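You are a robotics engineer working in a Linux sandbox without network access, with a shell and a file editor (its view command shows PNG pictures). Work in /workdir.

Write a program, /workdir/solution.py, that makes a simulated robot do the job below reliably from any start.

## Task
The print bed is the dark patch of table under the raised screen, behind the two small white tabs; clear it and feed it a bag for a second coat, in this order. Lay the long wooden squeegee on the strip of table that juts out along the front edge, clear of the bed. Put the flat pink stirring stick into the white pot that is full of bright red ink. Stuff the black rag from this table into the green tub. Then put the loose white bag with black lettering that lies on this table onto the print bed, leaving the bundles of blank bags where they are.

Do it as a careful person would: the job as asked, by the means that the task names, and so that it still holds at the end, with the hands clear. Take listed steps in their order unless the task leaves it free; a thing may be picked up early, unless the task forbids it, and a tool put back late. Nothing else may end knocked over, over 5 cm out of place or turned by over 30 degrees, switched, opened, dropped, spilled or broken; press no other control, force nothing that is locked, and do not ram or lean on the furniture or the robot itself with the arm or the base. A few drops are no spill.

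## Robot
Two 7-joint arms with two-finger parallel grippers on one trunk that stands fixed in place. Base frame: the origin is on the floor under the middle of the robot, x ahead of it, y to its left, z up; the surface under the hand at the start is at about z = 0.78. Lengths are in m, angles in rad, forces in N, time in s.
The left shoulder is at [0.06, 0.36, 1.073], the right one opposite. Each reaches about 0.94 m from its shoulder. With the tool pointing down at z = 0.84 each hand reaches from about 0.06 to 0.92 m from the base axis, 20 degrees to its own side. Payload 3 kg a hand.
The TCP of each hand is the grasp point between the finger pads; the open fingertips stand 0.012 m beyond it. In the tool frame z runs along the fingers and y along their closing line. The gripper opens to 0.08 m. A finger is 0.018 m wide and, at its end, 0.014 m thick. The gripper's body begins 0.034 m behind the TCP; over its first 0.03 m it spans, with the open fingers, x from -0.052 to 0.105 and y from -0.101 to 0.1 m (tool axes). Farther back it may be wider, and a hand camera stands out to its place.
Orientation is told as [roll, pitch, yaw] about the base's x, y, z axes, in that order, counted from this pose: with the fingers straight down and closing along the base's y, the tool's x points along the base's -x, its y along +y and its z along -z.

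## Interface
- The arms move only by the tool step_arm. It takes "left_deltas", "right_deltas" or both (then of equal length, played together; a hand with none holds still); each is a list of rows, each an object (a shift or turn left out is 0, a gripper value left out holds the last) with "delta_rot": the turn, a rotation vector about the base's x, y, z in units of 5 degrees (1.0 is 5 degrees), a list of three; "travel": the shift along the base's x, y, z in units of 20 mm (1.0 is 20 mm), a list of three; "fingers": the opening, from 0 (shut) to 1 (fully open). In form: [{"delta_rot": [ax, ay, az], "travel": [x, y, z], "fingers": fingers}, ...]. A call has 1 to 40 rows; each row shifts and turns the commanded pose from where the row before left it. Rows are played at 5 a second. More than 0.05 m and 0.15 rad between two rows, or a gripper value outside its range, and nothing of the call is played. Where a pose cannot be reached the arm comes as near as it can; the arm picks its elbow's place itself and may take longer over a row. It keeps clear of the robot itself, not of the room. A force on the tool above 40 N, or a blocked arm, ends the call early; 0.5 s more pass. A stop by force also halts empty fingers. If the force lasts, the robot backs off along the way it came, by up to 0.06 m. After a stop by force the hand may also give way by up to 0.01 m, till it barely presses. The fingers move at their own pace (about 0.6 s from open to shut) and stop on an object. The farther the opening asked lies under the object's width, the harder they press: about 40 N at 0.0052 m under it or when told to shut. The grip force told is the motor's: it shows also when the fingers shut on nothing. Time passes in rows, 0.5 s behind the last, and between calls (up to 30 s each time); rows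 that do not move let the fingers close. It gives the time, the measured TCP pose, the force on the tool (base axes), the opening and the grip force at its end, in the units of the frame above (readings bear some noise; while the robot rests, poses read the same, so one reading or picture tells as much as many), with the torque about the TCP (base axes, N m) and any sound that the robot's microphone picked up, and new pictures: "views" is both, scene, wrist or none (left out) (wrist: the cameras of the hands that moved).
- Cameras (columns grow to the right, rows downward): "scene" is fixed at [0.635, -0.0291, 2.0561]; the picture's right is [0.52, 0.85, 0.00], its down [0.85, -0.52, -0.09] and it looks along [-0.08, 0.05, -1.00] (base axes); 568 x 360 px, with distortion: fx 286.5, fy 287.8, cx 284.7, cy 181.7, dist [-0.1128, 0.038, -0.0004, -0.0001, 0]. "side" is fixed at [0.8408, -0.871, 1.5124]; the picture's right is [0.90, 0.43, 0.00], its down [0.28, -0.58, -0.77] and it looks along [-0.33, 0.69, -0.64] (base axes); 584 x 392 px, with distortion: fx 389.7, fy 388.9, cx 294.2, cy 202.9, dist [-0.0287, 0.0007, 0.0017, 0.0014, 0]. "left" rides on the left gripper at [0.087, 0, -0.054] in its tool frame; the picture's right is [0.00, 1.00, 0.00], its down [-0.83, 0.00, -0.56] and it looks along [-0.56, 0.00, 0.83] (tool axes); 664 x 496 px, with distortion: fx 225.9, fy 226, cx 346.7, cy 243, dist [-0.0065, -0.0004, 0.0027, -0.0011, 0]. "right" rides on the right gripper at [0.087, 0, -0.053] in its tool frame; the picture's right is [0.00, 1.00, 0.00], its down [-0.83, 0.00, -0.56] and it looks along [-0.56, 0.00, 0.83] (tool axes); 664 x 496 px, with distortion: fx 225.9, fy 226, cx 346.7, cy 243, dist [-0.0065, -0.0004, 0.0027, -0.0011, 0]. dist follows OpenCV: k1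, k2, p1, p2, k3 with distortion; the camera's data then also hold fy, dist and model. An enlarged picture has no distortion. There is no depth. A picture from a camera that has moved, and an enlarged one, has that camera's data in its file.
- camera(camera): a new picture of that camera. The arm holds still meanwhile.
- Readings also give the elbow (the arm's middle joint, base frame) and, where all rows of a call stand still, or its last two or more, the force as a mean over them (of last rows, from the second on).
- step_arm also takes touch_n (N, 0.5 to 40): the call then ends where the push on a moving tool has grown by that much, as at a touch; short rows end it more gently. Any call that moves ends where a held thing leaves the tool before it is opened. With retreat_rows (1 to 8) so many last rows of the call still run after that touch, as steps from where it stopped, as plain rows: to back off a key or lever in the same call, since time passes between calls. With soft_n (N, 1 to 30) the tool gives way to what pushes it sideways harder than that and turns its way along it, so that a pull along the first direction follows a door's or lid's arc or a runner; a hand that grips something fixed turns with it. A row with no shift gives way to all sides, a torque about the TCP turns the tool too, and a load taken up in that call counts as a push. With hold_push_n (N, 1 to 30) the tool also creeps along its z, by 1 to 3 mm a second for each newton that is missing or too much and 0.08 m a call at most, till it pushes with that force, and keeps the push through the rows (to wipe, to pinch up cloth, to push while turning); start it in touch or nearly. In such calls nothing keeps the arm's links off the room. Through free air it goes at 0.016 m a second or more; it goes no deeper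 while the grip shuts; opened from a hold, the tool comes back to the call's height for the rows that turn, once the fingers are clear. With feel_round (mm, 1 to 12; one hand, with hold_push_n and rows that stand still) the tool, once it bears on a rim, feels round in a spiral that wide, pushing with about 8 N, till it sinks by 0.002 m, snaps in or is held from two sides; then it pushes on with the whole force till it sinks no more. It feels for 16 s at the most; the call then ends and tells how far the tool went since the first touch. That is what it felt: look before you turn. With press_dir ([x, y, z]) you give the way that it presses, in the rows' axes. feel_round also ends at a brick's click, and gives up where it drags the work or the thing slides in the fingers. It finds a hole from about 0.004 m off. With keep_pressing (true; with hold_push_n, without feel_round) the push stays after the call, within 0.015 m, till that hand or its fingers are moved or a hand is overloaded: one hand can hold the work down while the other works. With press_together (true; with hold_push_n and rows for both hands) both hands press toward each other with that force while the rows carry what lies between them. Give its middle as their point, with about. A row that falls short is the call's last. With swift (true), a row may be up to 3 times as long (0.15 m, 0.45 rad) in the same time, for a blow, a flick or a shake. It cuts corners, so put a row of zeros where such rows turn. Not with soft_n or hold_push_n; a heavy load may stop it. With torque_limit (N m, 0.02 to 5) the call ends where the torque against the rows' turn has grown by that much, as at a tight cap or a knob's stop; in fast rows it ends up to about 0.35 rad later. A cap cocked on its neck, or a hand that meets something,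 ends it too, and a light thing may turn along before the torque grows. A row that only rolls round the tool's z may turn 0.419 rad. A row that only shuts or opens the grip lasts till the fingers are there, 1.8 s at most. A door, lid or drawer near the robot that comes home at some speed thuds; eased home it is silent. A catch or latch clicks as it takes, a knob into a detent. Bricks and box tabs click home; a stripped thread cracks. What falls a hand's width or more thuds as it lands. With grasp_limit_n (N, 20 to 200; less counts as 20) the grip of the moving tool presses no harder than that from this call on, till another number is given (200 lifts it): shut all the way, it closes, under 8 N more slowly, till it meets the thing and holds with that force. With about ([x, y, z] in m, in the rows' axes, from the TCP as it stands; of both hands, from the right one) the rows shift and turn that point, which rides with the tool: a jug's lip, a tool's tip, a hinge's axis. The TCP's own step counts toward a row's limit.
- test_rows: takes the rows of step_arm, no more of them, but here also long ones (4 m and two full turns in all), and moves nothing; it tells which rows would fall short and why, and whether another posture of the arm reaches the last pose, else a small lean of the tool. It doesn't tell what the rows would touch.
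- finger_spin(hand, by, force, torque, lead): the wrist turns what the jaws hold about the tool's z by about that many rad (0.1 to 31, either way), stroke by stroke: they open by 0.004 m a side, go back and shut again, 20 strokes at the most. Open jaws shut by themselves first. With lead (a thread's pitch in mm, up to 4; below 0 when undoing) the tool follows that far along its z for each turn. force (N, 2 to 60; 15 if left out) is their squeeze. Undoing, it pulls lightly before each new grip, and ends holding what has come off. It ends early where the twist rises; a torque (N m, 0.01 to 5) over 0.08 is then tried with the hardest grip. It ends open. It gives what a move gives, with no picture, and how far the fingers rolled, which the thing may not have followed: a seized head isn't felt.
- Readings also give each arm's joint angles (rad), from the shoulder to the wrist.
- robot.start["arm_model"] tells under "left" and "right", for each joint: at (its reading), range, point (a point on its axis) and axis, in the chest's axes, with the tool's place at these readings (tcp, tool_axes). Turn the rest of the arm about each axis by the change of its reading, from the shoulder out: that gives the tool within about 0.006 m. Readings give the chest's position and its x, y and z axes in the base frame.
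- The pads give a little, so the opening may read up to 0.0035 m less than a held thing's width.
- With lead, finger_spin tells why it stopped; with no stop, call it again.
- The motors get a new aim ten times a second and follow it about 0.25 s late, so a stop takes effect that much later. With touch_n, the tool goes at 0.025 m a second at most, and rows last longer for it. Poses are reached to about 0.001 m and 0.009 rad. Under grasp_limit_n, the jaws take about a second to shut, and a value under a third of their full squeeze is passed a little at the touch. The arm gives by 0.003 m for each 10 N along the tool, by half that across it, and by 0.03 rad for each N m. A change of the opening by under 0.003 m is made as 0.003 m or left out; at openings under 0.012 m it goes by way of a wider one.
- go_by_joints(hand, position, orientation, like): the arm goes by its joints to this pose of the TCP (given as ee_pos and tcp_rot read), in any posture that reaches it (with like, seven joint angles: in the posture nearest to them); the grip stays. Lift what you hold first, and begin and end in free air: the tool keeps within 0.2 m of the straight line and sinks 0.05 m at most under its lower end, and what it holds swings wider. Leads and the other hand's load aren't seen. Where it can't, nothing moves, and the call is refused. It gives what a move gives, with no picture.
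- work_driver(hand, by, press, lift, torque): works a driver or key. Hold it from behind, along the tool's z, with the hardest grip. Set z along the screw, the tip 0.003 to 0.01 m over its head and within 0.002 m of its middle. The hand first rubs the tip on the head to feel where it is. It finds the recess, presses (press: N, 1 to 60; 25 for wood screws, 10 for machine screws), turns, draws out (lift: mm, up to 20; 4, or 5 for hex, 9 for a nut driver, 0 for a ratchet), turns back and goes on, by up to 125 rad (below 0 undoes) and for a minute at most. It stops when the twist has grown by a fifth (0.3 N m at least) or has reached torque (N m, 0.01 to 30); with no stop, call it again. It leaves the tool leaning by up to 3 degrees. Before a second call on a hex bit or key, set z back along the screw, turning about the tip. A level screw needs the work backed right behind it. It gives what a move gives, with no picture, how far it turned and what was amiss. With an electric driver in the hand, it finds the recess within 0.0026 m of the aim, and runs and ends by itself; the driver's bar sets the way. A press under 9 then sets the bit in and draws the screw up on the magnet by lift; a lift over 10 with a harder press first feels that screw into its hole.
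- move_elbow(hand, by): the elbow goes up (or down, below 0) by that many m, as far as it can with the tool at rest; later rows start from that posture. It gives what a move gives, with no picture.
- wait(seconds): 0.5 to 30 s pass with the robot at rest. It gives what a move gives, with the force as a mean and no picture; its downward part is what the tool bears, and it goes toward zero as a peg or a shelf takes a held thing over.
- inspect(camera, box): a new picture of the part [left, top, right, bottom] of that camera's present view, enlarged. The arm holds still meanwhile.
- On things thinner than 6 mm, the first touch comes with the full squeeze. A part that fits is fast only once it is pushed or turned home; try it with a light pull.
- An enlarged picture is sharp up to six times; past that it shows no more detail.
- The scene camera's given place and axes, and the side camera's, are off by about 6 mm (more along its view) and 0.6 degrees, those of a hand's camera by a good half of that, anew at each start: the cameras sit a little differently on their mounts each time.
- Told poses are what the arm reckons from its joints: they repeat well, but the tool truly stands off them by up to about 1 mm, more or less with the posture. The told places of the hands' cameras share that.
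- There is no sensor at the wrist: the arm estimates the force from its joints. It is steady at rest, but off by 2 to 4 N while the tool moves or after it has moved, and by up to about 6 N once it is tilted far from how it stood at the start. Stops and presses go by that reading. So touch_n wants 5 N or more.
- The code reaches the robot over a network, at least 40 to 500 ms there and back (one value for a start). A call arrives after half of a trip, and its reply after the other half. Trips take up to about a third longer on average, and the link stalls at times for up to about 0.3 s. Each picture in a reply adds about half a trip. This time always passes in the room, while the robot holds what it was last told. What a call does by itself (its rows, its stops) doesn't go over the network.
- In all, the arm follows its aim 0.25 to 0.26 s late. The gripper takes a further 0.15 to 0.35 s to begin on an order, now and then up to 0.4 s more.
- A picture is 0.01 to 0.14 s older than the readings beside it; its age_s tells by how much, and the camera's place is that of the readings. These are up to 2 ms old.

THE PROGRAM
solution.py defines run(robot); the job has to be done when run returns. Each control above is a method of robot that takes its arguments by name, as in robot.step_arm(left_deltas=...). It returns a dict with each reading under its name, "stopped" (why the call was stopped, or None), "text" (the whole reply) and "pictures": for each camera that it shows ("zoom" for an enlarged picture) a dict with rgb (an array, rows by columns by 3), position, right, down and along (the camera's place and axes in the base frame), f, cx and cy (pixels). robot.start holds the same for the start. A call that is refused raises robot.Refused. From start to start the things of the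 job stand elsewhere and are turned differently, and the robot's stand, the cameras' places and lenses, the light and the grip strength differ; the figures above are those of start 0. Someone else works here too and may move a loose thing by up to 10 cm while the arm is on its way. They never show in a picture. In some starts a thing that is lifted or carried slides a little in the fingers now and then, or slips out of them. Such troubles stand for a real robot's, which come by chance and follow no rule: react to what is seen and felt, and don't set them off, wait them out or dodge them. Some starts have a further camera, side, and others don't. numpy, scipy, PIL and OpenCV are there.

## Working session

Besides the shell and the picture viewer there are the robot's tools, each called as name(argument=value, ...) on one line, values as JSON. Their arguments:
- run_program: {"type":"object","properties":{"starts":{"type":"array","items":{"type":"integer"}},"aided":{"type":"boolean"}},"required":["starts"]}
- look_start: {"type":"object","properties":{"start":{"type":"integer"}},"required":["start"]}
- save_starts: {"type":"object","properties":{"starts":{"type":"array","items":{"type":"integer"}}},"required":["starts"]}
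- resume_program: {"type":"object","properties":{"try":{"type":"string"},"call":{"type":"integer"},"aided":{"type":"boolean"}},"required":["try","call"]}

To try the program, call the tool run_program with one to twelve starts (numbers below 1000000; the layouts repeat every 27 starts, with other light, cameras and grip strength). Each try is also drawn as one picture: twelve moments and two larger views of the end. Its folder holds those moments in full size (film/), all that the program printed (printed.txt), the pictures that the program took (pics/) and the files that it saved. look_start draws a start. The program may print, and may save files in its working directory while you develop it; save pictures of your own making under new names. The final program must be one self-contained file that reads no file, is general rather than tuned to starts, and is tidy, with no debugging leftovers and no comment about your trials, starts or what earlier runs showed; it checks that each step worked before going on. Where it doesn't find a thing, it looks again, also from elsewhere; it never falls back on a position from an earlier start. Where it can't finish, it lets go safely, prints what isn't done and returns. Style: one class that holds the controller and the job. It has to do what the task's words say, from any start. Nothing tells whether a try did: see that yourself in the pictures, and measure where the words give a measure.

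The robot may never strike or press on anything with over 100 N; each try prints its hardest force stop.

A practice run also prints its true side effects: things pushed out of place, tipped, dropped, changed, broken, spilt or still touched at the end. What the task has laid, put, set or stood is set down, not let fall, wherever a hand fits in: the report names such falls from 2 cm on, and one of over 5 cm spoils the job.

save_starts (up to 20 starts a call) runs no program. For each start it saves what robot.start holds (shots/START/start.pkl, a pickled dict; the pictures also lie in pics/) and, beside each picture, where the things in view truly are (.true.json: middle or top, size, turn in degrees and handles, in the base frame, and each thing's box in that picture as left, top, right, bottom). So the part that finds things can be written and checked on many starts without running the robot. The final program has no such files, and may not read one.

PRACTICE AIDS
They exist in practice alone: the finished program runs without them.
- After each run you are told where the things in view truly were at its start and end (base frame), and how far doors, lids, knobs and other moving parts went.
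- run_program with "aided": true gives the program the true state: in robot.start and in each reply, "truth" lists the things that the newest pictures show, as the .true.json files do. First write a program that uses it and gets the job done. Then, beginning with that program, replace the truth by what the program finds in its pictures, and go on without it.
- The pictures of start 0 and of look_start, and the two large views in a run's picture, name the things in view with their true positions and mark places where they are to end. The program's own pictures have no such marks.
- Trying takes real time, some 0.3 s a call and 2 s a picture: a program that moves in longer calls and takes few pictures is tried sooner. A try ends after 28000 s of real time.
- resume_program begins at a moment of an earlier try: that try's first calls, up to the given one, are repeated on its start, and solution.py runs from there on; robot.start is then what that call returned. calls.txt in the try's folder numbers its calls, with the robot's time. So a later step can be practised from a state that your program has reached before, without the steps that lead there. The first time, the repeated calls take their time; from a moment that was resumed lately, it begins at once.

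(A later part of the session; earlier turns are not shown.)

```bash
cd /workdir && cat dev/src/c_motion.py dev/src/d_look.py
```

```text
class PrintBedJob:
    """The controller of the two arms and the job that it does."""

    def __init__(self, robot):
        self.robot = robot
        self.reading = dict(robot.start)
        self.table = None
        self.scene_correction = np.eye(4)
        self.at = {}            # the frame of each thing that rests on the table
        self.upright = True     # whether the squeegee stands on its blade
        self.dipped = False     # whether the stick stands in the pot, leaning along the pot's x
        self.holding = {}       # for each hand that holds a thing, that thing's points
        self.last_grasp = None
        self.strokes_left = 10  # how often the bag may still be drawn over the table

    # ------------------------------------------------------------------ moving

    def call(self, control, **arguments):
        try:
            reply = getattr(self.robot, control)(**arguments)
        except self.robot.Refused as refusal:
            raise Setback(f"{control} was refused: {refusal}")
        self.reading.update(reply)
        return reply

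    def pose(self, hand):
        pose = shift(*self.reading[hand + "_ee_pos"])
        pose[:3, :3] = Rotation.from_euler("xyz", self.reading[hand + "_tcp_rot"]).as_matrix()
        return pose @ DOWN

    def width(self, hand):
        return self.reading[hand + "_width"]

    @staticmethod
    def rows(poses):
        travel = np.diff(poses[:, :3, 3], axis=0) / 0.02
        turns = poses[1:, :3, :3] @ np.swapaxes(poses[:-1, :3, :3], 1, 2)
        turns = Rotation.from_matrix(turns).as_rotvec() / (5 * DEG)
        return [{"travel": t.tolist(), "delta_rot": r.tolist()} for t, r in zip(travel, turns)]

    def play(self, hand, stops, step, swing, opening=None, **options):
        """Moves through the stops; tells whether the move ran to its end."""
        rows = self.rows(sweep(hand, [self.pose(hand), *stops], step, swing))
        if opening is not None:
            rows[0]["fingers"] = opening / OPEN
        for part in np.array_split(rows, -(-len(rows) // 40)):
            stopped = self.call("step_arm", **{hand + "_deltas": list(part)}, **options)["stopped"]
            if stopped and "left the tool" in stopped and hand in self.holding:
                self.lose(hand)
            if stopped:
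                return False
        return True

    def move(self, hand, *stops, step=0.045, opening=None, **options):
        if hand in self.holding:
            step = min(step, 0.03)
        ended = self.play(hand, stops, step, min(0.14, 5 * step), opening, **options)
        distance, angle = gap(self.pose(hand), stops[-1])
        if not ended or distance > 0.012 or angle > 0.08:
            raise Setback(f"the {hand} hand did not get where it was to go")

    def feel(self, hand, goal, force=6.0):
        """Goes slowly toward goal till the hand meets something; tells how far short it ends."""
        for _ in range(4):
            before = self.pose(hand)
            if self.play(hand, [goal], 0.003, 0.03, touch_n=force):
                break
            if gap(before, self.pose(hand))[0] < 0.002:
                break
        return gap(self.pose(hand), goal)[0]

    def fingers(self, hand, *openings):
        rows = [{"fingers": float(opening) / OPEN} for opening in openings]
        self.call("step_arm", **{hand + "_deltas": rows})
        return self.width(hand)

    def blocks(self, skip=()):
        """What the hands must keep clear of, but for the things named in skip."""
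        blocks = [(*shoulder[:2], 0, 0, 0, 0.1, 1.15) for shoulder in SHOULDER.values()]
        for x0, x1, y0, y1, height in FIXTURES if self.table is not None else ():
            middle = self.table @ ((x0 + x1) / 2, (y0 + y1) / 2, height, 1)
            blocks.append((*middle[:2], yaw_of(self.table), (x1 - x0) / 2, (y1 - y0) / 2, 0,
                           middle[2]))
        length, thickness, height = SQUEEGEE
        if not self.upright:
            thickness, height = height, thickness
        sizes = {"squeegee": (length / 2, thickness / 2, 0, height),
                 "stick": (STICK[0] / 2, STICK[1] / 2, 0, STICK[2]),
                 "rag": (RAG[0] / 2, RAG[1] / 2, 0, RAG[2]),
                 "pot": (0, 0, POT[0], POT[2]),
                 "tub": (0, 0, TUB[0], TUB[2])}
        for name, (half_x, half_y, rounding, height) in sizes.items():
            if name in self.at and name not in skip:
                pose = self.at[name]
                blocks.append((*pose[:2, 3], yaw_of(pose), half_x, half_y, rounding,
                               TABLE_Z + height))
        if self.dipped and "pot" in self.at:
            pose = self.at["pot"] @ shift(0.04)
            blocks.append((*pose[:2, 3], yaw_of(pose), 0.03, 0, 0.02, TABLE_Z + 0.15))
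        return np.array(blocks)

    def room(self, hand, poses, load=None, skip=(), opening=OPEN):
        """The least distance of arm, hand and load from all else, for each of the poses.

        Fingers and load may touch the table and the things named in skip.
        """
        blocks = self.blocks()
        body = carried(poses, HAND_POINTS)
        balls = arm_shape(hand, poses)[0]
        ends = fingertips(opening) if load is None else np.vstack([fingertips(opening), load])
        return np.min([clearance(body, blocks).min(-1),
                       body[..., 2].min(-1) - TABLE_Z,
                       (clearance(balls, blocks[len(SHOULDER):]) - ARM_RADII).min(-1),
                       (balls[..., 2] - TABLE_Z - ARM_RADII).min(-1),
                       clearance(carried(poses, ends), self.blocks(skip)).min(-1)], 0)

    def route(self, hand, start, goal, load=None, detours=0):
        """The lowest free way from start to goal, as (cost, stops), or None."""
        needed = min(0.025, self.room(hand, np.array([start, goal]), load).min() - 0.002)
        a, b = to_polar(hand, np.array([start, goal]))
        offsets = np.random.default_rng(0).normal(size=(detours, 6)) * (0.1, 0.25, 0, 0.6, 0, 0)
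        middles = from_polar(hand, (a + b) / 2 + np.vstack([np.zeros(6), offsets]))
        ways = [[]] + [[drawn_in(hand, middle)] for middle in middles]
        for height in (0.95, 1.0, 1.05, 1.1, 1.2):
            ways.append([drawn_in(hand, raised(pose, max(height - pose[2, 3], 0)))
                         for pose in (start, middles[0], goal)])
        best = None
        for way in ways:
            poses = sweep(hand, [start, *way, goal], 0.03, 0.15)
            rise = poses[:, 2, 3].max() - max(start[2, 3], goal[2, 3])
            cost = 0.015 * len(poses) + 4 * rise
            if best and cost >= best[0]:
                continue
            span = arm_shape(hand, poses)[1]
            if (span.min() > min(SPAN[0], span[0]) - 0.01
                    and span.max() < max(SPAN[1], span[0]) + 0.002
                    and np.abs(to_polar(hand, poses[1:])[:, 3]).max() < YAW_RANGE + 0.1
                    and self.room(hand, poses, load).min() >= needed):
                best = cost, [*way, goal]
        return best

    def can_follow(self, hand, first, *stops):
        """Whether there is a free way to first, and the robot finds all the stops in reach."""
        self.make_way_for(hand)
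        way = self.route(hand, self.pose(hand), first, self.holding.get(hand))
        if way is None:
            return False
        stops = [self.pose(hand), *way[1], *stops]
        poses = sweep(hand, stops, 0.08, 0.3)
        if len(poses) > 41:
            poses = sweep(hand, stops, 0.2, 0.7)
        try:
            reply = self.call("test_rows", **{hand + "_deltas": self.rows(poses)[:40]})
        except Setback:
            return True
        return "fall short" not in reply["text"]

    def travel(self, hand, goal, opening=None, detours=0):
        way = self.route(hand, self.pose(hand), goal, self.holding.get(hand), detours)
        if way is None:
            raise Setback(f"there is no free way for the {hand} hand")
        self.move(hand, *way[1], opening=opening)

    @staticmethod
    def rest_pose(hand):
        return tool(0.27, 0.6 * SIDE[hand], 1.24, -0.45 * SIDE[hand])

    def park(self, *hands):
        """Takes the hands (both if none is named) aside, to where they overlook the table."""
        for hand in hands or SIDE:
            if gap(self.pose(hand), self.rest_pose(hand))[0] < 0.02:
                continue
            if self.table is None:
                self.move(hand, raised(self.pose(hand), 0.05), self.rest_pose(hand))
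            else:
                self.travel(hand, self.rest_pose(hand), opening=OPEN)

    def make_way_for(self, hand):
        self.park(*(other for other in SIDE if other != hand))

    def take(self, hand, name, points, least, most):
        """Shuts the fingers on a thing and notes its points in the tool's frame."""
        width = self.fingers(hand, 0)
        if not least < width < most:
            self.fingers(hand, OPEN)
            raise Setback(f"the fingers did not get hold of the {name}")
        self.last_grasp = self.pose(hand)
        in_hand = relative(self.last_grasp, self.at.pop(name))
        self.holding[hand] = carried(in_hand, points)
        return in_hand

    def lose(self, hand):
        del self.holding[hand]
        raise Setback(f"what the {hand} hand held has slipped out of it")

    def check_hold(self, hand, least):
        if self.width(hand) < least:
            self.lose(hand)

    def release(self, hand, opening):
        """Opens the fingers gently, so that the thing settles between them."""
        self.move(hand, raised(self.pose(hand), 0.001))
        self.fingers(hand, *np.arange(self.width(hand), opening, 0.008)[1:], *[opening] * 3)
        del self.holding[hand]

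    def let_go(self):
        """Puts back what a hand still holds, or else sets it down, and takes both hands clear."""
        for hand, load in list(self.holding.items()):
            way = self.route(hand, self.pose(hand), raised(self.last_grasp, 0.06), load, detours=30)
            if way:
                self.play(hand, way[1], 0.03, 0.14)
            self.feel(hand, raised(self.pose(hand), TABLE_Z - self.pose(hand)[2, 3]))
            self.release(hand, OPEN)
        for hand in SIDE:
            pose = self.pose(hand)
            if pose[2, 3] < 1.0:
                back = pose @ shift(z=-0.05)
                self.play(hand, [back, drawn_in(hand, raised(back, 0.08))], 0.02, 0.1)
        self.park()


    # ------------------------------------------------------------------ looking

    def view(self, camera):
        picture = self.call("camera", camera=camera)["pictures"][camera]
        if camera in SIDE:
            return make_view(picture, hand_covers(self.pose(camera), self.width(camera)))
        covers = [cover for hand in SIDE for cover
                  in arm_covers(hand, self.pose(hand), np.array(self.reading[hand + "_elbow"]))]
        return make_view(picture, covers, self.scene_correction)

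    def on_table(self, points):
        return carried(np.linalg.inv(self.table), points)

    def draped(self, points):
        """Points of the bag, lifted to where it lies on the bundle or hangs down from it."""
        x, y, _ = np.moveaxis(self.on_table(points), -1, 0)
        aside = np.hypot(x - np.clip(x, *BUNDLE[:2]), y - np.clip(y, *BUNDLE[2:4]))
        return points + ramp(aside, 0.1, 0)[..., None] * (0, 0, BUNDLE[4])

    def find(self, view, name, trust=0.0, sure=False):
        """The (shape, frame) of a thing in a view, or None.

        A known thing is sought near its place, and a match elsewhere has to be better by trust.
        """
        last = self.at.get(name)
        fixtures = FIXTURES[1:] if name == "bag" else FIXTURES

        def cost(middles):
            spots = self.on_table(middles)
            barred = ~within_any(TOP, spots) | within_any(fixtures, spots)
            moved = 0 if last is None else np.linalg.norm(middles - last[:3, 3], axis=1)
            return barred + trust * ramp(moved, 0.005, 0.02)

        if name in ("pot", "tub"):
            view = without(view, "pink" if name == "pot" else "black") if self.holding else view
        else:
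            cue = SHAPES[name][0]["cue"]
            view = {**view, cue: np.float32(view[cue] * table_pixels(view, self.table))}
        lay = self.draped if name == "bag" else np.asarray
        found = []
        for look in SHAPES[name]:
            middle, reach = (self.table, 1.0) if last is None else (last, 0.12 + look["size"])
            value, sight, pose = find_shape(view, look, middle[:3, 3], reach, cost, lay)
            if sure or last is None:
                value -= 0.1 + (sight < 0.4)
            if value > look["least"]:
                unchanged = look is (STANDING if self.upright else LYING)
                found.append((-value - 2 * trust * unchanged, look, pose))
        return cheapest(found)[0][1:] if found else None

    def note(self, view, name, trust=0.0, tolerance=0.0):
        """Takes a thing's place from a view, if it is off by more than tolerance.

        Tells whether the thing was seen.
        """
        found = self.find(view, name, trust, sure=tolerance > 0)
        if found is None:
            return False
        look, pose = found
        if name in self.at:
            if gap(self.at[name], pose)[0] < tolerance:
                return True
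            turned = wrap(yaw_of(self.at[name]) - yaw_of(pose))
            if name in ("pot", "tub", "rag"):
                pose = pose @ turn("z", turned)
            elif (name == "stick" or look is STANDING) and abs(turned) > PI / 2:
                pose = pose @ turn("z", PI)
        if name == "squeegee":
            self.upright = look is STANDING
        self.at[name] = pose
        return True

    def glance(self, camera, names=("pot", "tub")):
        """Takes a picture and notes those of the things that someone has moved."""
        view = self.view(camera)
        for name in names:
            if name in self.at:
                self.note(view, name, tolerance=0.02)
        return view

    def overlook(self, x, y):
        """A view from high above that spot of the table."""
        goal = self.table @ tool(x, y, 0.5, 0, 14 * DEG)
        hand = min(SIDE, key=lambda hand: arm_shape(hand, goal)[1] + 0.06 * SIDE[hand])
        self.make_way_for(hand)
        self.travel(hand, drawn_in(hand, goal), opening=OPEN)
        return self.view(hand)

    def seek(self, *names):
        """Looks from one place after another for those of the things whose place is not known."""
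        for spot in (*OVERLOOKS, None):
            missing = [name for name in names if name not in self.at]
            if not missing:
                return
            if spot is None:
                self.park()
            view = self.view("scene") if spot is None else self.overlook(*spot)
            missing = [name for name in missing if not self.note(view, name)]
        if missing:
            raise Setback(f"the {missing[0]} is nowhere to be seen")

    def vantages(self, hand, name, near):
        """Free poses round near from which the hand's camera sees all of a thing, the best first.

        An empty hand looks straight down on it; one that holds something keeps its attitude.
        """
        points = carried(self.at[name], SHAPES[name][0]["points"][::4])
        if hand in self.holding:
            offsets = grid(spread(0.18, 9), spread(0.18, 9), (0, 0.05))
            poses, cost = np.array([shift(*offset) @ near for offset in offsets]), 0.0
        else:
            middle, yaw = points.mean(0), yaw_of(near @ DOWN)
            choices = grid(np.array([0, -30, 30, -60, 60, -100, 100, 180]) * DEG, (0, 0.2, 0.4, 0.6),
                           spread(0.15, 5), spread(0.12, 3), (0.17, 0.24, 0.32, 0.42, 0.52))
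            poses = np.array([shift(*middle) @ turn("z", yaw + swing) @ tool(*spot, 0, lean)
                              for swing, lean, *spot in choices])
            aside = carried(poses, CAMERA[None])[:, 0, :2] - middle[:2]
            cost = np.linalg.norm(aside, axis=1) + 0.1 * np.abs(choices[:, 0])
        margin = field_margin(poses, points) - (0 if hand in self.holding else 0.12)
        cost += (np.linalg.norm(poses[:, :3, 3] - near[:3, 3], axis=1) + 2 * np.maximum(-margin, 0)
                 + 0.05 * strain(hand, poses))
        poses = poses[np.argsort(cost)[:min(np.isfinite(cost).sum(), 200)]]
        return poses[self.room(hand, poses, self.holding.get(hand)) > 0.012]

    def look_over(self, hand, name, near=None):
        """Looks closely at a thing, if need be from several sides; gives the view that shows it."""
        poses = self.vantages(hand, name, self.pose(hand) if near is None else near)
        for pose in (*poses[:1], *poses[6::15][:3]):
            if self.can_follow(hand, pose):
                self.travel(hand, pose, opening=None if hand in self.holding else OPEN)
                view = self.glance(hand, {"pot", "tub"} - {name})
                if self.note(view, name):
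                    return view
        del self.at[name]
        raise Setback(f"the {name} is not where it was")

    def nearer_hand(self, name):
        return min(SIDE, key=lambda hand: np.linalg.norm(self.at[name][:3, 3] - SHOULDER[hand]))

    def take_stock(self):
        """Finds the table, first roughly from afar and then by its tabs, and the things on it."""
        self.park()
        self.scene_correction = np.eye(4)
        views = [self.view(camera) for camera in ("scene", *SIDE)]
        for spot in OVERLOOKS:
            self.table = fit_table(views, guess_table(views), 0.12)[1]
            views.append(self.overlook(*spot))
            value, self.table = fit_table(views[-1:], self.table, 0.036)
            if value > 0.3:
                break
        else:
            raise Setback("the print bed is not seen")
        self.scene_correction = self.table @ np.linalg.inv(fit_table(views[:1], self.table, 0.036)[1])
        for name in SHAPES:
            self.note(views[-1], name)
        self.seek(*SHAPES)
        return True
```

```bash
cd /workdir && cat dev/src/e_job.py
```

```text
    # ------------------------------------------------------------------ taking things

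    def choose(self, name, options, points, lift, detours=0):
        """The best (hand, grasp, release) that works out, of options that begin with their cost."""
        ranked, resting = [], self.at.pop(name)
        for cost, hand, grasp, release in cheapest(options)[:24]:
            load = carried(relative(grasp, resting), points)
            carry = self.route(hand, raised(grasp, lift), release, load, detours)
            if carry:
                ranked.append((cost + carry[0], hand, grasp, release, carry[1]))
        self.at[name] = resting
        for _, hand, grasp, release, carry in cheapest(ranked)[:12]:
            if self.can_follow(hand, drawn_in(hand, raised(grasp, 0.1)), grasp, raised(grasp, lift),
                               *carry):
                return hand, grasp, release
        return None

    def approach(self, name, plan, opening, hover):
        """Brings a hand to just above a thing, till two looks show that thing in the same place.

        Gives what plan gave, with the grasp set to that place.
        """
        planned, upright, unsure = None, self.upright, True
        for _ in range(10):
            before = self.at[name]
            distance, angle = (1, 1) if planned is None else gap(planned, before)
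            if distance > 0.02 or angle > 0.12 or upright != self.upright:
                planned, upright, chosen = before, self.upright, plan()
                if chosen is None:
                    raise Setback(f"no arm can get at the {name} where it lies")
                hand, hold, rest = chosen[0], relative(planned, chosen[1]), chosen[2]
            if unsure:
                self.look_over(hand, name, before @ hold)
                unsure = False
                continue
            self.travel(hand, drawn_in(hand, raised(before @ hold, hover)), opening=opening)
            seen = self.note(self.glance(hand), name, trust=0.12)
            distance, angle = gap(before, self.at[name])
            if seen and distance < min(0.6 * SHAPES[name][0]["margin"], 0.01) and angle < 0.04:
                return hand, self.at[name] @ hold, rest
            unsure = not seen or distance > 0.04
        raise Setback(f"the {name} is not seen in the same place twice")

    def grasp_options(self, name, holds, opening=OPEN):
        """The (cost, hand, grasp) that are in reach and free, of (cost, hold) in a thing's frame.

        Where there is no other way, a finger may come down on the rag, which is soft.
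        """
        costs = np.array([cost for cost, _ in holds])
        grasps = self.at[name] @ np.array([hold for _, hold in holds])
        options = []
        for hand in SIDE:
            room = self.room(hand, grasps, skip=[name], opening=opening)
            free = self.room(hand, grasps, skip=[name, "rag"], opening=opening) > 0.003
            total = costs + 0.5 * strain(hand, grasps) + 30 * np.maximum(0.012 - room, 0)
            options += [(total[i], hand, grasps[i]) for i in np.flatnonzero(np.isfinite(total) & free)]
        return cheapest(options)

    # ------------------------------------------------------------------ the squeegee

    def squeegee_points(self, upright):
        length, thickness, height = SQUEEGEE
        along = spread(length / 2, 11)
        if upright:
            return np.vstack([grid(along, 0, 0), grid(along, spread(thickness / 2, 2), height)])
        return grid(along, spread(height / 2, 3), (0, thickness))

    def squeegee_is_laid(self):
        outline = carried(relative(self.table, self.at["squeegee"]), self.squeegee_points(False))
        return not self.upright and within(STRIP, outline, -0.003).all()

    def squeegee_holds(self):
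        """Across the handle; when it lies, one finger rests on the blade, against the wood."""
        holds = []
        for yaw, lean, along in product((0, PI), (0, 12, 24), (0, -0.025, 0.025)):
            if self.upright:
                hold = tool(along, 0, SQUEEGEE[2] - 0.016, yaw, lean * DEG)
            else:
                hold = shift(along, 0.008, 0.021) @ turn("x", -3 * DEG) @ tool(0, 0, 0, yaw, lean * DEG)
            holds.append((0.012 * lean + 14 * abs(along), hold))
        return holds

    def strip_places(self):
        """(cost, pose) for the squeegee on free parts of the strip; one that stands is tipped."""
        places = []
        blocks, middle = self.blocks(["squeegee"]), (STRIP[0] + STRIP[1]) / 2
        ends = STRIP[2] + SQUEEGEE[0] / 2 + 0.03, STRIP[3] - SQUEEGEE[0] / 2 - 0.03
        for across, along, yaw in product(spread(0.035, 3), np.arange(*ends, 0.04), spread(PI / 2, 2)):
            place = self.table @ frame(middle + across, along, yaw)
            room = clearance(carried(place, self.squeegee_points(False)), blocks).min()
            if room < 0.02:
                continue
            cost = 3 * abs(across) + 8 * max(0.06 - room, 0)
            if self.upright:
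                tipped = place @ shift(y=-0.028) @ turn("x", -35 * DEG)
                places += [(cost, tipped), (cost, tipped @ turn("z", PI))]
            else:
                places.append((cost, place))
        return places

    def relay_places(self, hand):
        """(cost, pose) for the squeegee on the bed, within easy reach of the other hand."""
        other = next(other for other in SIDE if other != hand)
        blocks, places = self.blocks(["squeegee"]), []
        for x, y, yaw in grid((-0.2, -0.14, -0.08), spread(0.2, 9), np.arange(0, 2 * PI, PI / 6)):
            place = self.table @ frame(x, y, yaw)
            distance = np.linalg.norm((place[:3, 3] - SHOULDER[other])[:2])
            room = clearance(carried(place, self.squeegee_points(False)), blocks).min()
            if distance < 0.75 and room > 0.02:
                places.append((4 * max(distance - 0.65, 0) + 8 * max(0.06 - room, 0), place))
        return places

    def plan_squeegee(self):
        """Straight to the strip if one arm can do that, else nearer to the other arm."""
        grasps = self.grasp_options("squeegee", self.squeegee_holds())
        points, strip = self.squeegee_points(self.upright), self.strip_places()
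        for relay in (False, True):
            options = []
            for hand in SIDE:
                places = self.relay_places(hand) if relay else strip
                for cost, _, grasp in [g for g in grasps if g[1] == hand][:6] if places else ():
                    releases = np.array([place for _, place in places])
                    releases = raised(releases @ relative(self.at["squeegee"], grasp), 0.03)
                    resting = self.at.pop("squeegee")
                    room = self.room(hand, raised(releases, -0.03))
                    self.at["squeegee"] = resting
                    moved = to_polar(hand, releases) - to_polar(hand, grasp)
                    total = (cost + np.array([cost for cost, _ in places])
                             + 0.5 * np.maximum(strain(hand, releases),
                                                strain(hand, raised(releases, -0.03)))
                             + 0.5 * np.linalg.norm(releases[:, :3, 3] - grasp[:3, 3], axis=1)
                             + 0.08 * np.abs(moved[:, 3] + moved[:, 1]))
                    total[room < 0.01] = np.inf
                    options += [(total[i], hand, grasp, releases[i])
                                for i in np.argsort(total)[:16:2] if np.isfinite(total[i])]
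            chosen = self.choose("squeegee", options, points, 0.035, detours=30)
            if chosen:
                return chosen
        return None

    def lay_squeegee(self):
        self.seek("squeegee", "pot", "tub")
        if self.squeegee_is_laid():
            return True
        hand, grasp, release = self.approach("squeegee", self.plan_squeegee, OPEN, 0.08)
        upright = self.upright
        self.move(hand, raised(grasp, 0.035 if upright else 0.025))
        if upright:
            if self.feel(hand, grasp) > 0.006:
                raise Setback("the fingers met something beside the squeegee")
        elif not 0.004 < self.feel(hand, raised(grasp, -0.008)) < 0.012:
            raise Setback("the finger did not come down on the squeegee's blade")
        widths = (0.016, 0.03) if upright else (0.05, 0.07)
        in_hand = self.take(hand, "squeegee", self.squeegee_points(upright), *widths)
        self.move(hand, raised(self.pose(hand), 0.035), step=0.012)
        self.check_hold(hand, widths[0])
        self.travel(hand, release, detours=30)
        self.check_hold(hand, widths[0])
        self.glance("scene")
        if self.room(hand, raised(release, -0.02)[None], self.holding[hand])[0] < 0.002:
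            raise Setback("the place for the squeegee is no longer free")
        self.feel(hand, raised(release, -0.045))
        self.check_hold(hand, widths[0])
        left = self.pose(hand) @ in_hand
        self.release(hand, OPEN)
        tipped = left[2, 2] < 0.9
        if tipped:
            side = left[:2, 2] / np.linalg.norm(left[:2, 2])
            self.at["squeegee"] = frame(*(left[:2, 3] + 0.025 * side), np.arctan2(-side[0], side[1]),
                                        TABLE_Z)
        else:
            self.at["squeegee"] = frame(*left[:2, 3], yaw_of(left), TABLE_Z)
        self.upright = upright and not tipped
        back = self.pose(hand) @ shift(z=-0.05)
        self.move(hand, back, drawn_in(hand, raised(back, 0.12)), step=0.02)
        self.look_over(hand, "squeegee")
        return self.squeegee_is_laid()

    # ------------------------------------------------------------------ the stick

    @staticmethod
    def stick_points():
        return grid(spread(STICK[0] / 2, 6), spread(STICK[1] / 2, 2), STICK[2] / 2)

    @staticmethod
    def free_end(in_hand):
        """Which end of the stick, 1 or -1 along its x, points away from the fingers."""
        return 1 if np.linalg.inv(in_hand)[0, 3] < 0 else -1

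    def dip(self, bearing, in_hand):
        """The tool's poses with the stick aslant over the pot's middle, and then on its bottom."""
        pot = frame(*self.at["pot"][:2, 3], bearing, TABLE_Z)
        held = (turn("y", 68 * DEG) @ shift(-STICK[0] / 2, 0, -STICK[2] / 2)
                @ turn("z", 0 if self.free_end(in_hand) > 0 else PI) @ np.linalg.inv(in_hand))
        return pot @ shift(z=POT[2] + 0.025) @ held, pot @ shift(0.016, 0, 0.005) @ held

    def dip_options(self, hand, in_hand):
        """(cost, bearing) for the ways to dip a stick so held, the best first."""
        bearings = np.arange(0, 2 * PI, PI / 12)
        high, low = np.swapaxes([self.dip(bearing, in_hand) for bearing in bearings], 0, 1)
        room = self.room(hand, low, skip=["stick"])
        cost = 0.5 * np.max([strain(hand, poses) for poses in (low, high, low @ shift(z=-0.06))], 0)
        cost += 10 * np.maximum(0.03 - room, 0)
        cost += 0.1 * (1 - np.cos(bearings - yaw_of(self.table)))
        outward = self.at["pot"][:2, 3] - SHOULDER[hand][:2]
        cost += 0.2 * (1 - np.cos(bearings - np.arctan2(outward[1], outward[0])))
        return [(cost[i], bearings[i]) for i in np.argsort(cost)
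                if np.isfinite(cost[i]) and room[i] > 0.008]

    def plan_stick(self):
        """The fingers take one end and slant toward the other, so the stick can be stood on end."""
        slants = [(PI, lean) for lean in (0, 10, 20, 25, 30, 35)] + [(0, lean) for lean in (0, -8, -16)]
        holds = [(0.02 * abs(30 - abs(lean)) + 15 * inset,
                  turn("z", end) @ touching(inset - STICK[0] / 2, 0, yaw, lean * DEG))
                 for end, inset, (yaw, lean) in product((0, PI), (0.017, 0.03, 0.045), slants)]
        options = []
        for cost, hand, grasp in self.grasp_options("stick", holds, STICK_OPENING)[:30]:
            in_hand = relative(grasp, self.at["stick"])
            options += [(cost + more, hand, grasp, self.dip(bearing, in_hand)[0])
                        for more, bearing in self.dip_options(hand, in_hand)[:6:2]]
        return self.choose("stick", options, self.stick_points(), 0.06)

    def stick_in_hand(self, view, hand, in_hand):
        """The stick's pose in the tool's frame as the view shows it: it may have swung or slid."""
        look, pinch = {**SHAPES["stick"][0], "margin": 0.002}, shift(z=0.007)

        def poses(moves):
            return np.array([pinch @ turn("y", swing) @ shift(0, aside, -pinch[2, 3]) @ in_hand
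                             @ shift(slide) for swing, slide, aside in moves])

        def score(moves):
            return (quality(*likeness(view, look, self.pose(hand) @ poses(moves)))
                    - 0.08 * ramp(np.abs(moves[:, 0]), 0, 0.15) - np.abs(moves[:, 1]))

        seeds = grid(spread(1.6, 33), spread(0.02, 5), spread(0.006, 7))
        move = search(score, seeds, (0.1, 0.01, 0.002), tries=2)[None]
        return poses(move)[0] if score(move)[0] > 0.3 else in_hand

    def lower_into_pot(self, hand, in_hand):
        """Brings the held stick down to the bottom of the pot, as pot and stick now are."""
        for _ in range(5):
            for _, bearing in self.dip_options(hand, in_hand)[:8]:
                if self.can_follow(hand, *self.dip(bearing, in_hand)):
                    break
            else:
                raise Setback("the stick cannot be brought to the pot")
            planned = self.dip(bearing, in_hand)[0]
            view = self.look_over(hand, "pot", planned)
            self.check_hold(hand, 0.008)
            in_hand = self.stick_in_hand(view, hand, in_hand)
            self.holding[hand] = carried(in_hand, self.stick_points())
            high, low = self.dip(bearing, in_hand)
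            if gap(planned, high)[0] > 0.025:
                continue
            self.travel(hand, high)
            self.check_hold(hand, 0.008)
            short, pot = self.feel(hand, raised(low, -0.008), force=5.0), self.at["pot"]
            self.check_hold(hand, 0.008)
            in_field = field_margin(self.pose(hand), carried(pot, np.array([(0, 0, POT[2])]))) > 0.1
            seen = not in_field or self.note(self.view(hand), "pot")
            if short < 0.04 and seen and gap(pot, self.at["pot"])[0] < 0.025:
                return
            self.move(hand, high, step=0.02)
        raise Setback("the stick did not go into the pot")

    def stick_is_in_pot(self, view):
        """Whether pink runs from within the pot out over its rim; notes which way it leans."""
        best = 0.0, 0.0
        for bearing, foot in grid(np.arange(0, 2 * PI, PI / 18), (-0.033, -0.015, 0)):
            slant = np.arctan2(POT[2], POT[0] - foot)
            stick = self.at["pot"] @ turn("z", bearing) @ shift(foot) @ turn("y", -slant)
            points = carried(stick, grid(np.linspace(0.085, 0.165, 12), spread(0.007, 3), 0.003))
            pink = np.multiply(*sample(view, "pink", points)).reshape(2, 6, 3).max(2).mean(1)
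            best = max(best, (pink.min(), bearing))
        self.dipped = best[0] > 0.5
        self.at["pot"] = self.at["pot"] @ turn("z", best[1])
        return self.dipped

    def pot_stick(self):
        self.seek("pot", "tub")
        if "stick" not in self.at:
            if self.stick_is_in_pot(self.look_over(self.nearer_hand("pot"), "pot")):
                return True
            self.seek("stick")
        hand, grasp, _ = self.approach("stick", self.plan_stick, STICK_OPENING, 0.05)
        self.move(hand, raised(grasp, 0.02))
        if self.feel(hand, raised(grasp, -0.008)) > 0.022:
            raise Setback("the fingers met something beside the stick")
        self.move(hand, raised(self.pose(hand), 0.0007))
        in_hand = self.take(hand, "stick", self.stick_points(), 0.012, 0.034)
        holds_wide_end = self.width(hand) > 0.023
        if holds_wide_end != (self.free_end(in_hand) < 0):
            in_hand = in_hand @ turn("z", PI)
        self.move(hand, raised(self.pose(hand), 0.06), step=0.02)
        self.check_hold(hand, 0.008)
        self.lower_into_pot(hand, in_hand)
        self.release(hand, 0.06)
        self.move(hand, self.pose(hand) @ shift(z=-0.06), step=0.02)
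        view = self.view(hand)
        self.move(hand, drawn_in(hand, raised(self.pose(hand), 0.06)))
        return self.note(view, "pot") and self.stick_is_in_pot(view)

    # ------------------------------------------------------------------ the rag

    @staticmethod
    def rag_points():
        return grid(spread(0.06, 3), spread(0.06, 3), -0.055)

    def stuff_options(self, hand):
        """(cost, pose) with the fingers in the tub's mouth, as deep as the hand lets them."""
        x, y = self.at["tub"][:2, 3]
        choices = grid(np.arange(0, 2 * PI, PI / 12), np.arange(0, 41, 8) * DEG)
        poses = np.array([tool(x, y, TABLE_Z + TUB[2], yaw, lean) for yaw, lean in choices])
        body = carried(poses, HAND_POINTS)
        over_rim = np.hypot(body[..., 0] - x, body[..., 1] - y) < TUB[0] + 0.035
        depth = np.where(over_rim, body[..., 2], np.inf).min(1) - TABLE_Z - TUB[2] - 0.007
        poses[:, 2, 3] -= depth
        room = self.room(hand, poses, skip=["tub"])
        cost = 0.5 * np.maximum(strain(hand, poses), strain(hand, raised(poses, 0.12))) - 25 * depth
        cost += 0.05 * np.abs(to_polar(hand, poses)[:, 3])
        return [(cost[i], poses[i]) for i in np.argsort(cost)
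                if np.isfinite(cost[i]) and room[i] > 0.004]

    def plan_rag(self):
        """The rag is pinched up in its middle, best so that its long side is gathered."""
        holds = [(0.3 * abs(np.cos(yaw)) + 0.01 * abs(lean) + 10 * np.hypot(x, y),
                  tool(x, y, FINGERTIP + 0.004, yaw, lean * DEG))
                 for yaw, lean, (x, y) in product(np.arange(0, 2 * PI, PI / 4), (0, 15, 28),
                                                  grid(spread(0.025, 3), spread(0.02, 3)))]
        stuffing = {hand: self.stuff_options(hand) for hand in SIDE}
        options = [(cost + more, hand, grasp, raised(pose, 0.12))
                   for cost, hand, grasp in self.grasp_options("rag", holds)
                   for more, pose in stuffing[hand][:3]]
        return self.choose("rag", options, self.rag_points(), 0.12)

    def over_tub(self, hand):
        """Brings the hand above the tub as it now stands; gives the pose inside it."""
        for _ in range(6):
            for _, inside in self.stuff_options(hand)[:8]:
                if self.can_follow(hand, raised(inside, 0.12), inside):
                    break
            else:
                raise Setback("the hand cannot be brought to the tub")
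            tub = self.at["tub"]
            self.look_over(hand, "tub", raised(inside, 0.12))
            if gap(tub, self.at["tub"])[0] < 0.008:
                inside = shift(*(self.at["tub"] - tub)[:3, 3]) @ inside
                self.travel(hand, raised(inside, 0.095))
                return inside
        raise Setback("the tub is not seen in the same place twice")

    def rag_is_in_tub(self, hand):
        """Whether the rag lies in the tub with the rim clear; what lies on the rim is poked in."""
        for pokes_left in (2, 1, 0):
            view, tub = self.look_over(hand, "tub"), self.at["tub"]
            rings = [carried(tub, np.c_[circle(TUB[0] + out, 48), np.full(48, TUB[2])])
                     for out in (-0.007, -0.002, 0.003)]
            covered = np.min([np.multiply(*sample(view, "black", ring)) for ring in rings], 0)
            if (covered > 0.5).sum() < 3:
                hollow = carried(tub, grid(spread(0.03, 7), spread(0.03, 7), TUB[2] / 2))
                return np.multiply(*sample(view, "black", hollow)).mean() > 0.2
            if pokes_left:
                inside = self.over_tub(hand)
                self.fingers(hand, 0.02)
                self.feel(hand, inside, force=8.0)
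                self.move(hand, raised(inside, 0.1), step=0.015)
        return False

    def stuff_rag(self):
        self.seek("pot", "tub")
        if "rag" not in self.at:
            if self.rag_is_in_tub(self.nearer_hand("tub")):
                return True
            self.seek("rag")
        hand, grasp, _ = self.approach("rag", self.plan_rag, OPEN, 0.07)
        self.move(hand, raised(grasp, 0.03))
        self.feel(hand, raised(grasp, -0.01))
        self.fingers(hand, 0)
        self.take(hand, "rag", self.rag_points(), 0.0008, 0.03)
        self.move(hand, drawn_in(hand, raised(self.pose(hand), 0.12)), step=0.02)
        self.check_hold(hand, 0.0008)
        inside = self.over_tub(hand)
        self.check_hold(hand, 0.0008)
        self.feel(hand, inside, force=8.0)
        self.release(hand, 0.05)
        self.move(hand, raised(self.pose(hand), 0.07), step=0.015)
        return self.rag_is_in_tub(hand)

    # ------------------------------------------------------------------ the bag

    def bag_place(self):
        """The bag's (x, y, yaw) on the table, and that which it is to have."""
        place = place_of(relative(self.table, self.at["bag"]))
        return place, np.array([0, 0, place[2] + wrap(PI - 2 * place[2]) / 2])

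    def bag_is_within(self, distance, angle):
        x, y, yaw = np.subtract(*self.bag_place())
        return np.hypot(x, y) < distance and abs(yaw) < angle

    def stroke_options(self):
        """(cost, hand, spot, lean, opening, course, costs along it) for strokes off the print.

        Shut fingers tow the bag; two open fingertips set it straight when it is nearly there.
        """
        (start, goal), front = self.bag_place(), -BAG[0] / 2
        grips = [((front + 0.045, y), 0.0) for y in (-0.16, -0.125, -0.075, 0.075, 0.125, 0.16)]
        grips += [((front + 0.115, y), 0.0) for y in spread(0.125, 5)]
        if self.bag_is_within(0.08, 12 * DEG):
            grips += [((x, y), OPEN) for x in (front + 0.115, -front - 0.1) for y in spread(0.06, 3)]
        corners = grid(spread(BAG[0] / 2, 3), spread(BAG[1] / 2, 2), 0.06)
        options = []
        for spot, opening in grips:
            if opening:
                courses, costs = np.linspace(start, goal, 12)[None], 0.05 * abs(spot[1])
            else:
                courses, costs = tow_courses(start, goal, spot)
            bags = self.table @ frames(courses.reshape(-1, 3), 0).reshape(*courses.shape[:2], 4, 4)
            tips = carried(bags, np.array([(*spot, 0)]))[..., 0, :]
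            slope = (self.draped(tips[0, :1]) - tips[0, :1])[0, 2]
            crowding = np.maximum(-clearance(carried(bags, corners), self.blocks()).min(-1), 0)
            x, y, yaw = np.moveaxis(courses - goal, -1, 0)
            costs += (np.hypot(x, 0.4 * yaw) + 0.3 * np.abs(y) + np.maximum(y - 0.46, 0)
                      + 2 * np.maximum.accumulate(crowding, 1) + 5 * max(slope - 0.013, 0)
                      + 0.01 * (spot[0] > 0))
            for hand, (lean, reach) in product(SIDE, ((0, 0.795), (12, 0.835), (24, 0.865))):
                beyond = np.linalg.norm((tips - SHOULDER[hand])[..., :2], axis=-1) > reach
                total = np.where(beyond.cumsum(1) > 0, np.inf, costs + 0.0006 * lean)
                best = np.argmin(total.min(1))
                if total[best].min() < total[best, 0]:
                    options.append((total.min(), hand, spot, lean * DEG, opening, bags[best],
                                    total[best]))
        return cheapest(options)

    def plan_stroke(self):
        """The hand, where it presses, and the (opening, poses) with which it gains the most."""
        strokes = []
        for _, hand, spot, lean, opening, course, costs in self.stroke_options()[:16]:
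            for yaw in np.arange(0, 2 * PI, PI if opening else PI / 6):
                poses = course @ touching(*spot, yaw, lean)
                tension = np.maximum.accumulate(strain(hand, poses))
                if np.isfinite(tension[1]):
                    blocked = (self.room(hand, poses, opening=opening) < 0.003).cumsum() > 0
                    total = np.where(blocked, np.inf, costs + 0.004 * tension)
                    if np.argmin(total) > 0:
                        strokes.append((total.min(), hand, opening, poses[:np.argmin(total) + 1]))
        for _, hand, opening, poses in cheapest(strokes)[:12]:
            if self.can_follow(hand, drawn_in(hand, raised(poses[0], 0.16)), *poses[::4], poses[-1]):
                return hand, poses[0], (opening, poses)
        return None

    def draw_bag(self):
        """One stroke with the fingertips pressed on the bag; gives the hand that made it."""
        hand, press, (opening, stroke) = self.approach("bag", self.plan_stroke, OPEN, 0.16)
        self.move(hand, raised(press, 0.06), opening=opening)
        if self.feel(hand, raised(press, -0.008)) > 0.055:
            raise Setback("the fingertips did not come down on the bag")
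        start = self.pose(hand)
        errors = np.linspace(1, 0, len(stroke))[:, None] * (start - stroke[0])[:3, 3]
        stops = [shift(*error[:2], start[2, 3] - pose[2, 3]) @ pose
                 for pose, error in zip(stroke, errors)]
        self.play(hand, stops[1:], 0.02, 0.08, hold_push_n=8 if opening else 5, press_dir=[0, 0, -1])
        moved = self.pose(hand) @ relative(start, self.at["bag"])
        self.at["bag"] = frame(*place_of(moved), TABLE_Z)
        self.move(hand, raised(self.pose(hand), 0.06), step=0.02)
        return hand

    def feed_bag(self):
        """Slides the bag onto the bed under the fingertips, so that it stays flat and unsmeared."""
        self.seek("bag", "pot", "tub")
        while self.strokes_left and not self.bag_is_within(0.015, 3 * DEG):
            self.strokes_left -= 1
            hand = self.draw_bag()
            if self.bag_is_within(0.03, 6 * DEG) or not self.strokes_left:
                self.look_over(hand, "bag")
        return self.bag_is_within(0.035, 7 * DEG)

    # ------------------------------------------------------------------ the job

    def review(self):
        """Looks over the table once more and puts right what has been moved since."""
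        self.park()
        known = dict(self.at)
        self.glance("scene", ("squeegee", "bag"))
        for name, pose in known.items():
            if self.at[name] is not pose:
                self.at[name] = pose
                self.look_over(self.nearer_hand(name), name)
        return self.lay_squeegee() and self.feed_bag()

    def persist(self, what, step, name):
        """Tries a step till it is seen to be done; after a setback its thing is sought anew."""
        for _ in range(6):
            try:
                if step():
                    return True
            except Setback as setback:
                print(f"{what}: {setback}")
                self.withdraw()
                self.at.pop(name, None)
        return False

    def withdraw(self):
        for _ in range(3):
            try:
                return self.let_go()
            except Setback as setback:
                print(f"taking the hands clear: {setback}")

    def work(self):
        steps = [("finding the things", self.take_stock, None),
                 ("laying the squeegee on the front strip", self.lay_squeegee, "squeegee"),
                 ("putting the stick into the red ink", self.pot_stick, "stick"),
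                 ("stuffing the rag into the green tub", self.stuff_rag, "rag"),
                 ("putting the bag onto the print bed", self.feed_bag, "bag"),
                 ("checking that all has stayed in place", self.review, "squeegee")]
        while steps and self.persist(*steps[0]):
            print("Done:", steps.pop(0)[0])
        self.withdraw()
        for what, _, _ in steps:
            print("Not done:", what)


def run(robot):
    PrintBedJob(robot).work()
```

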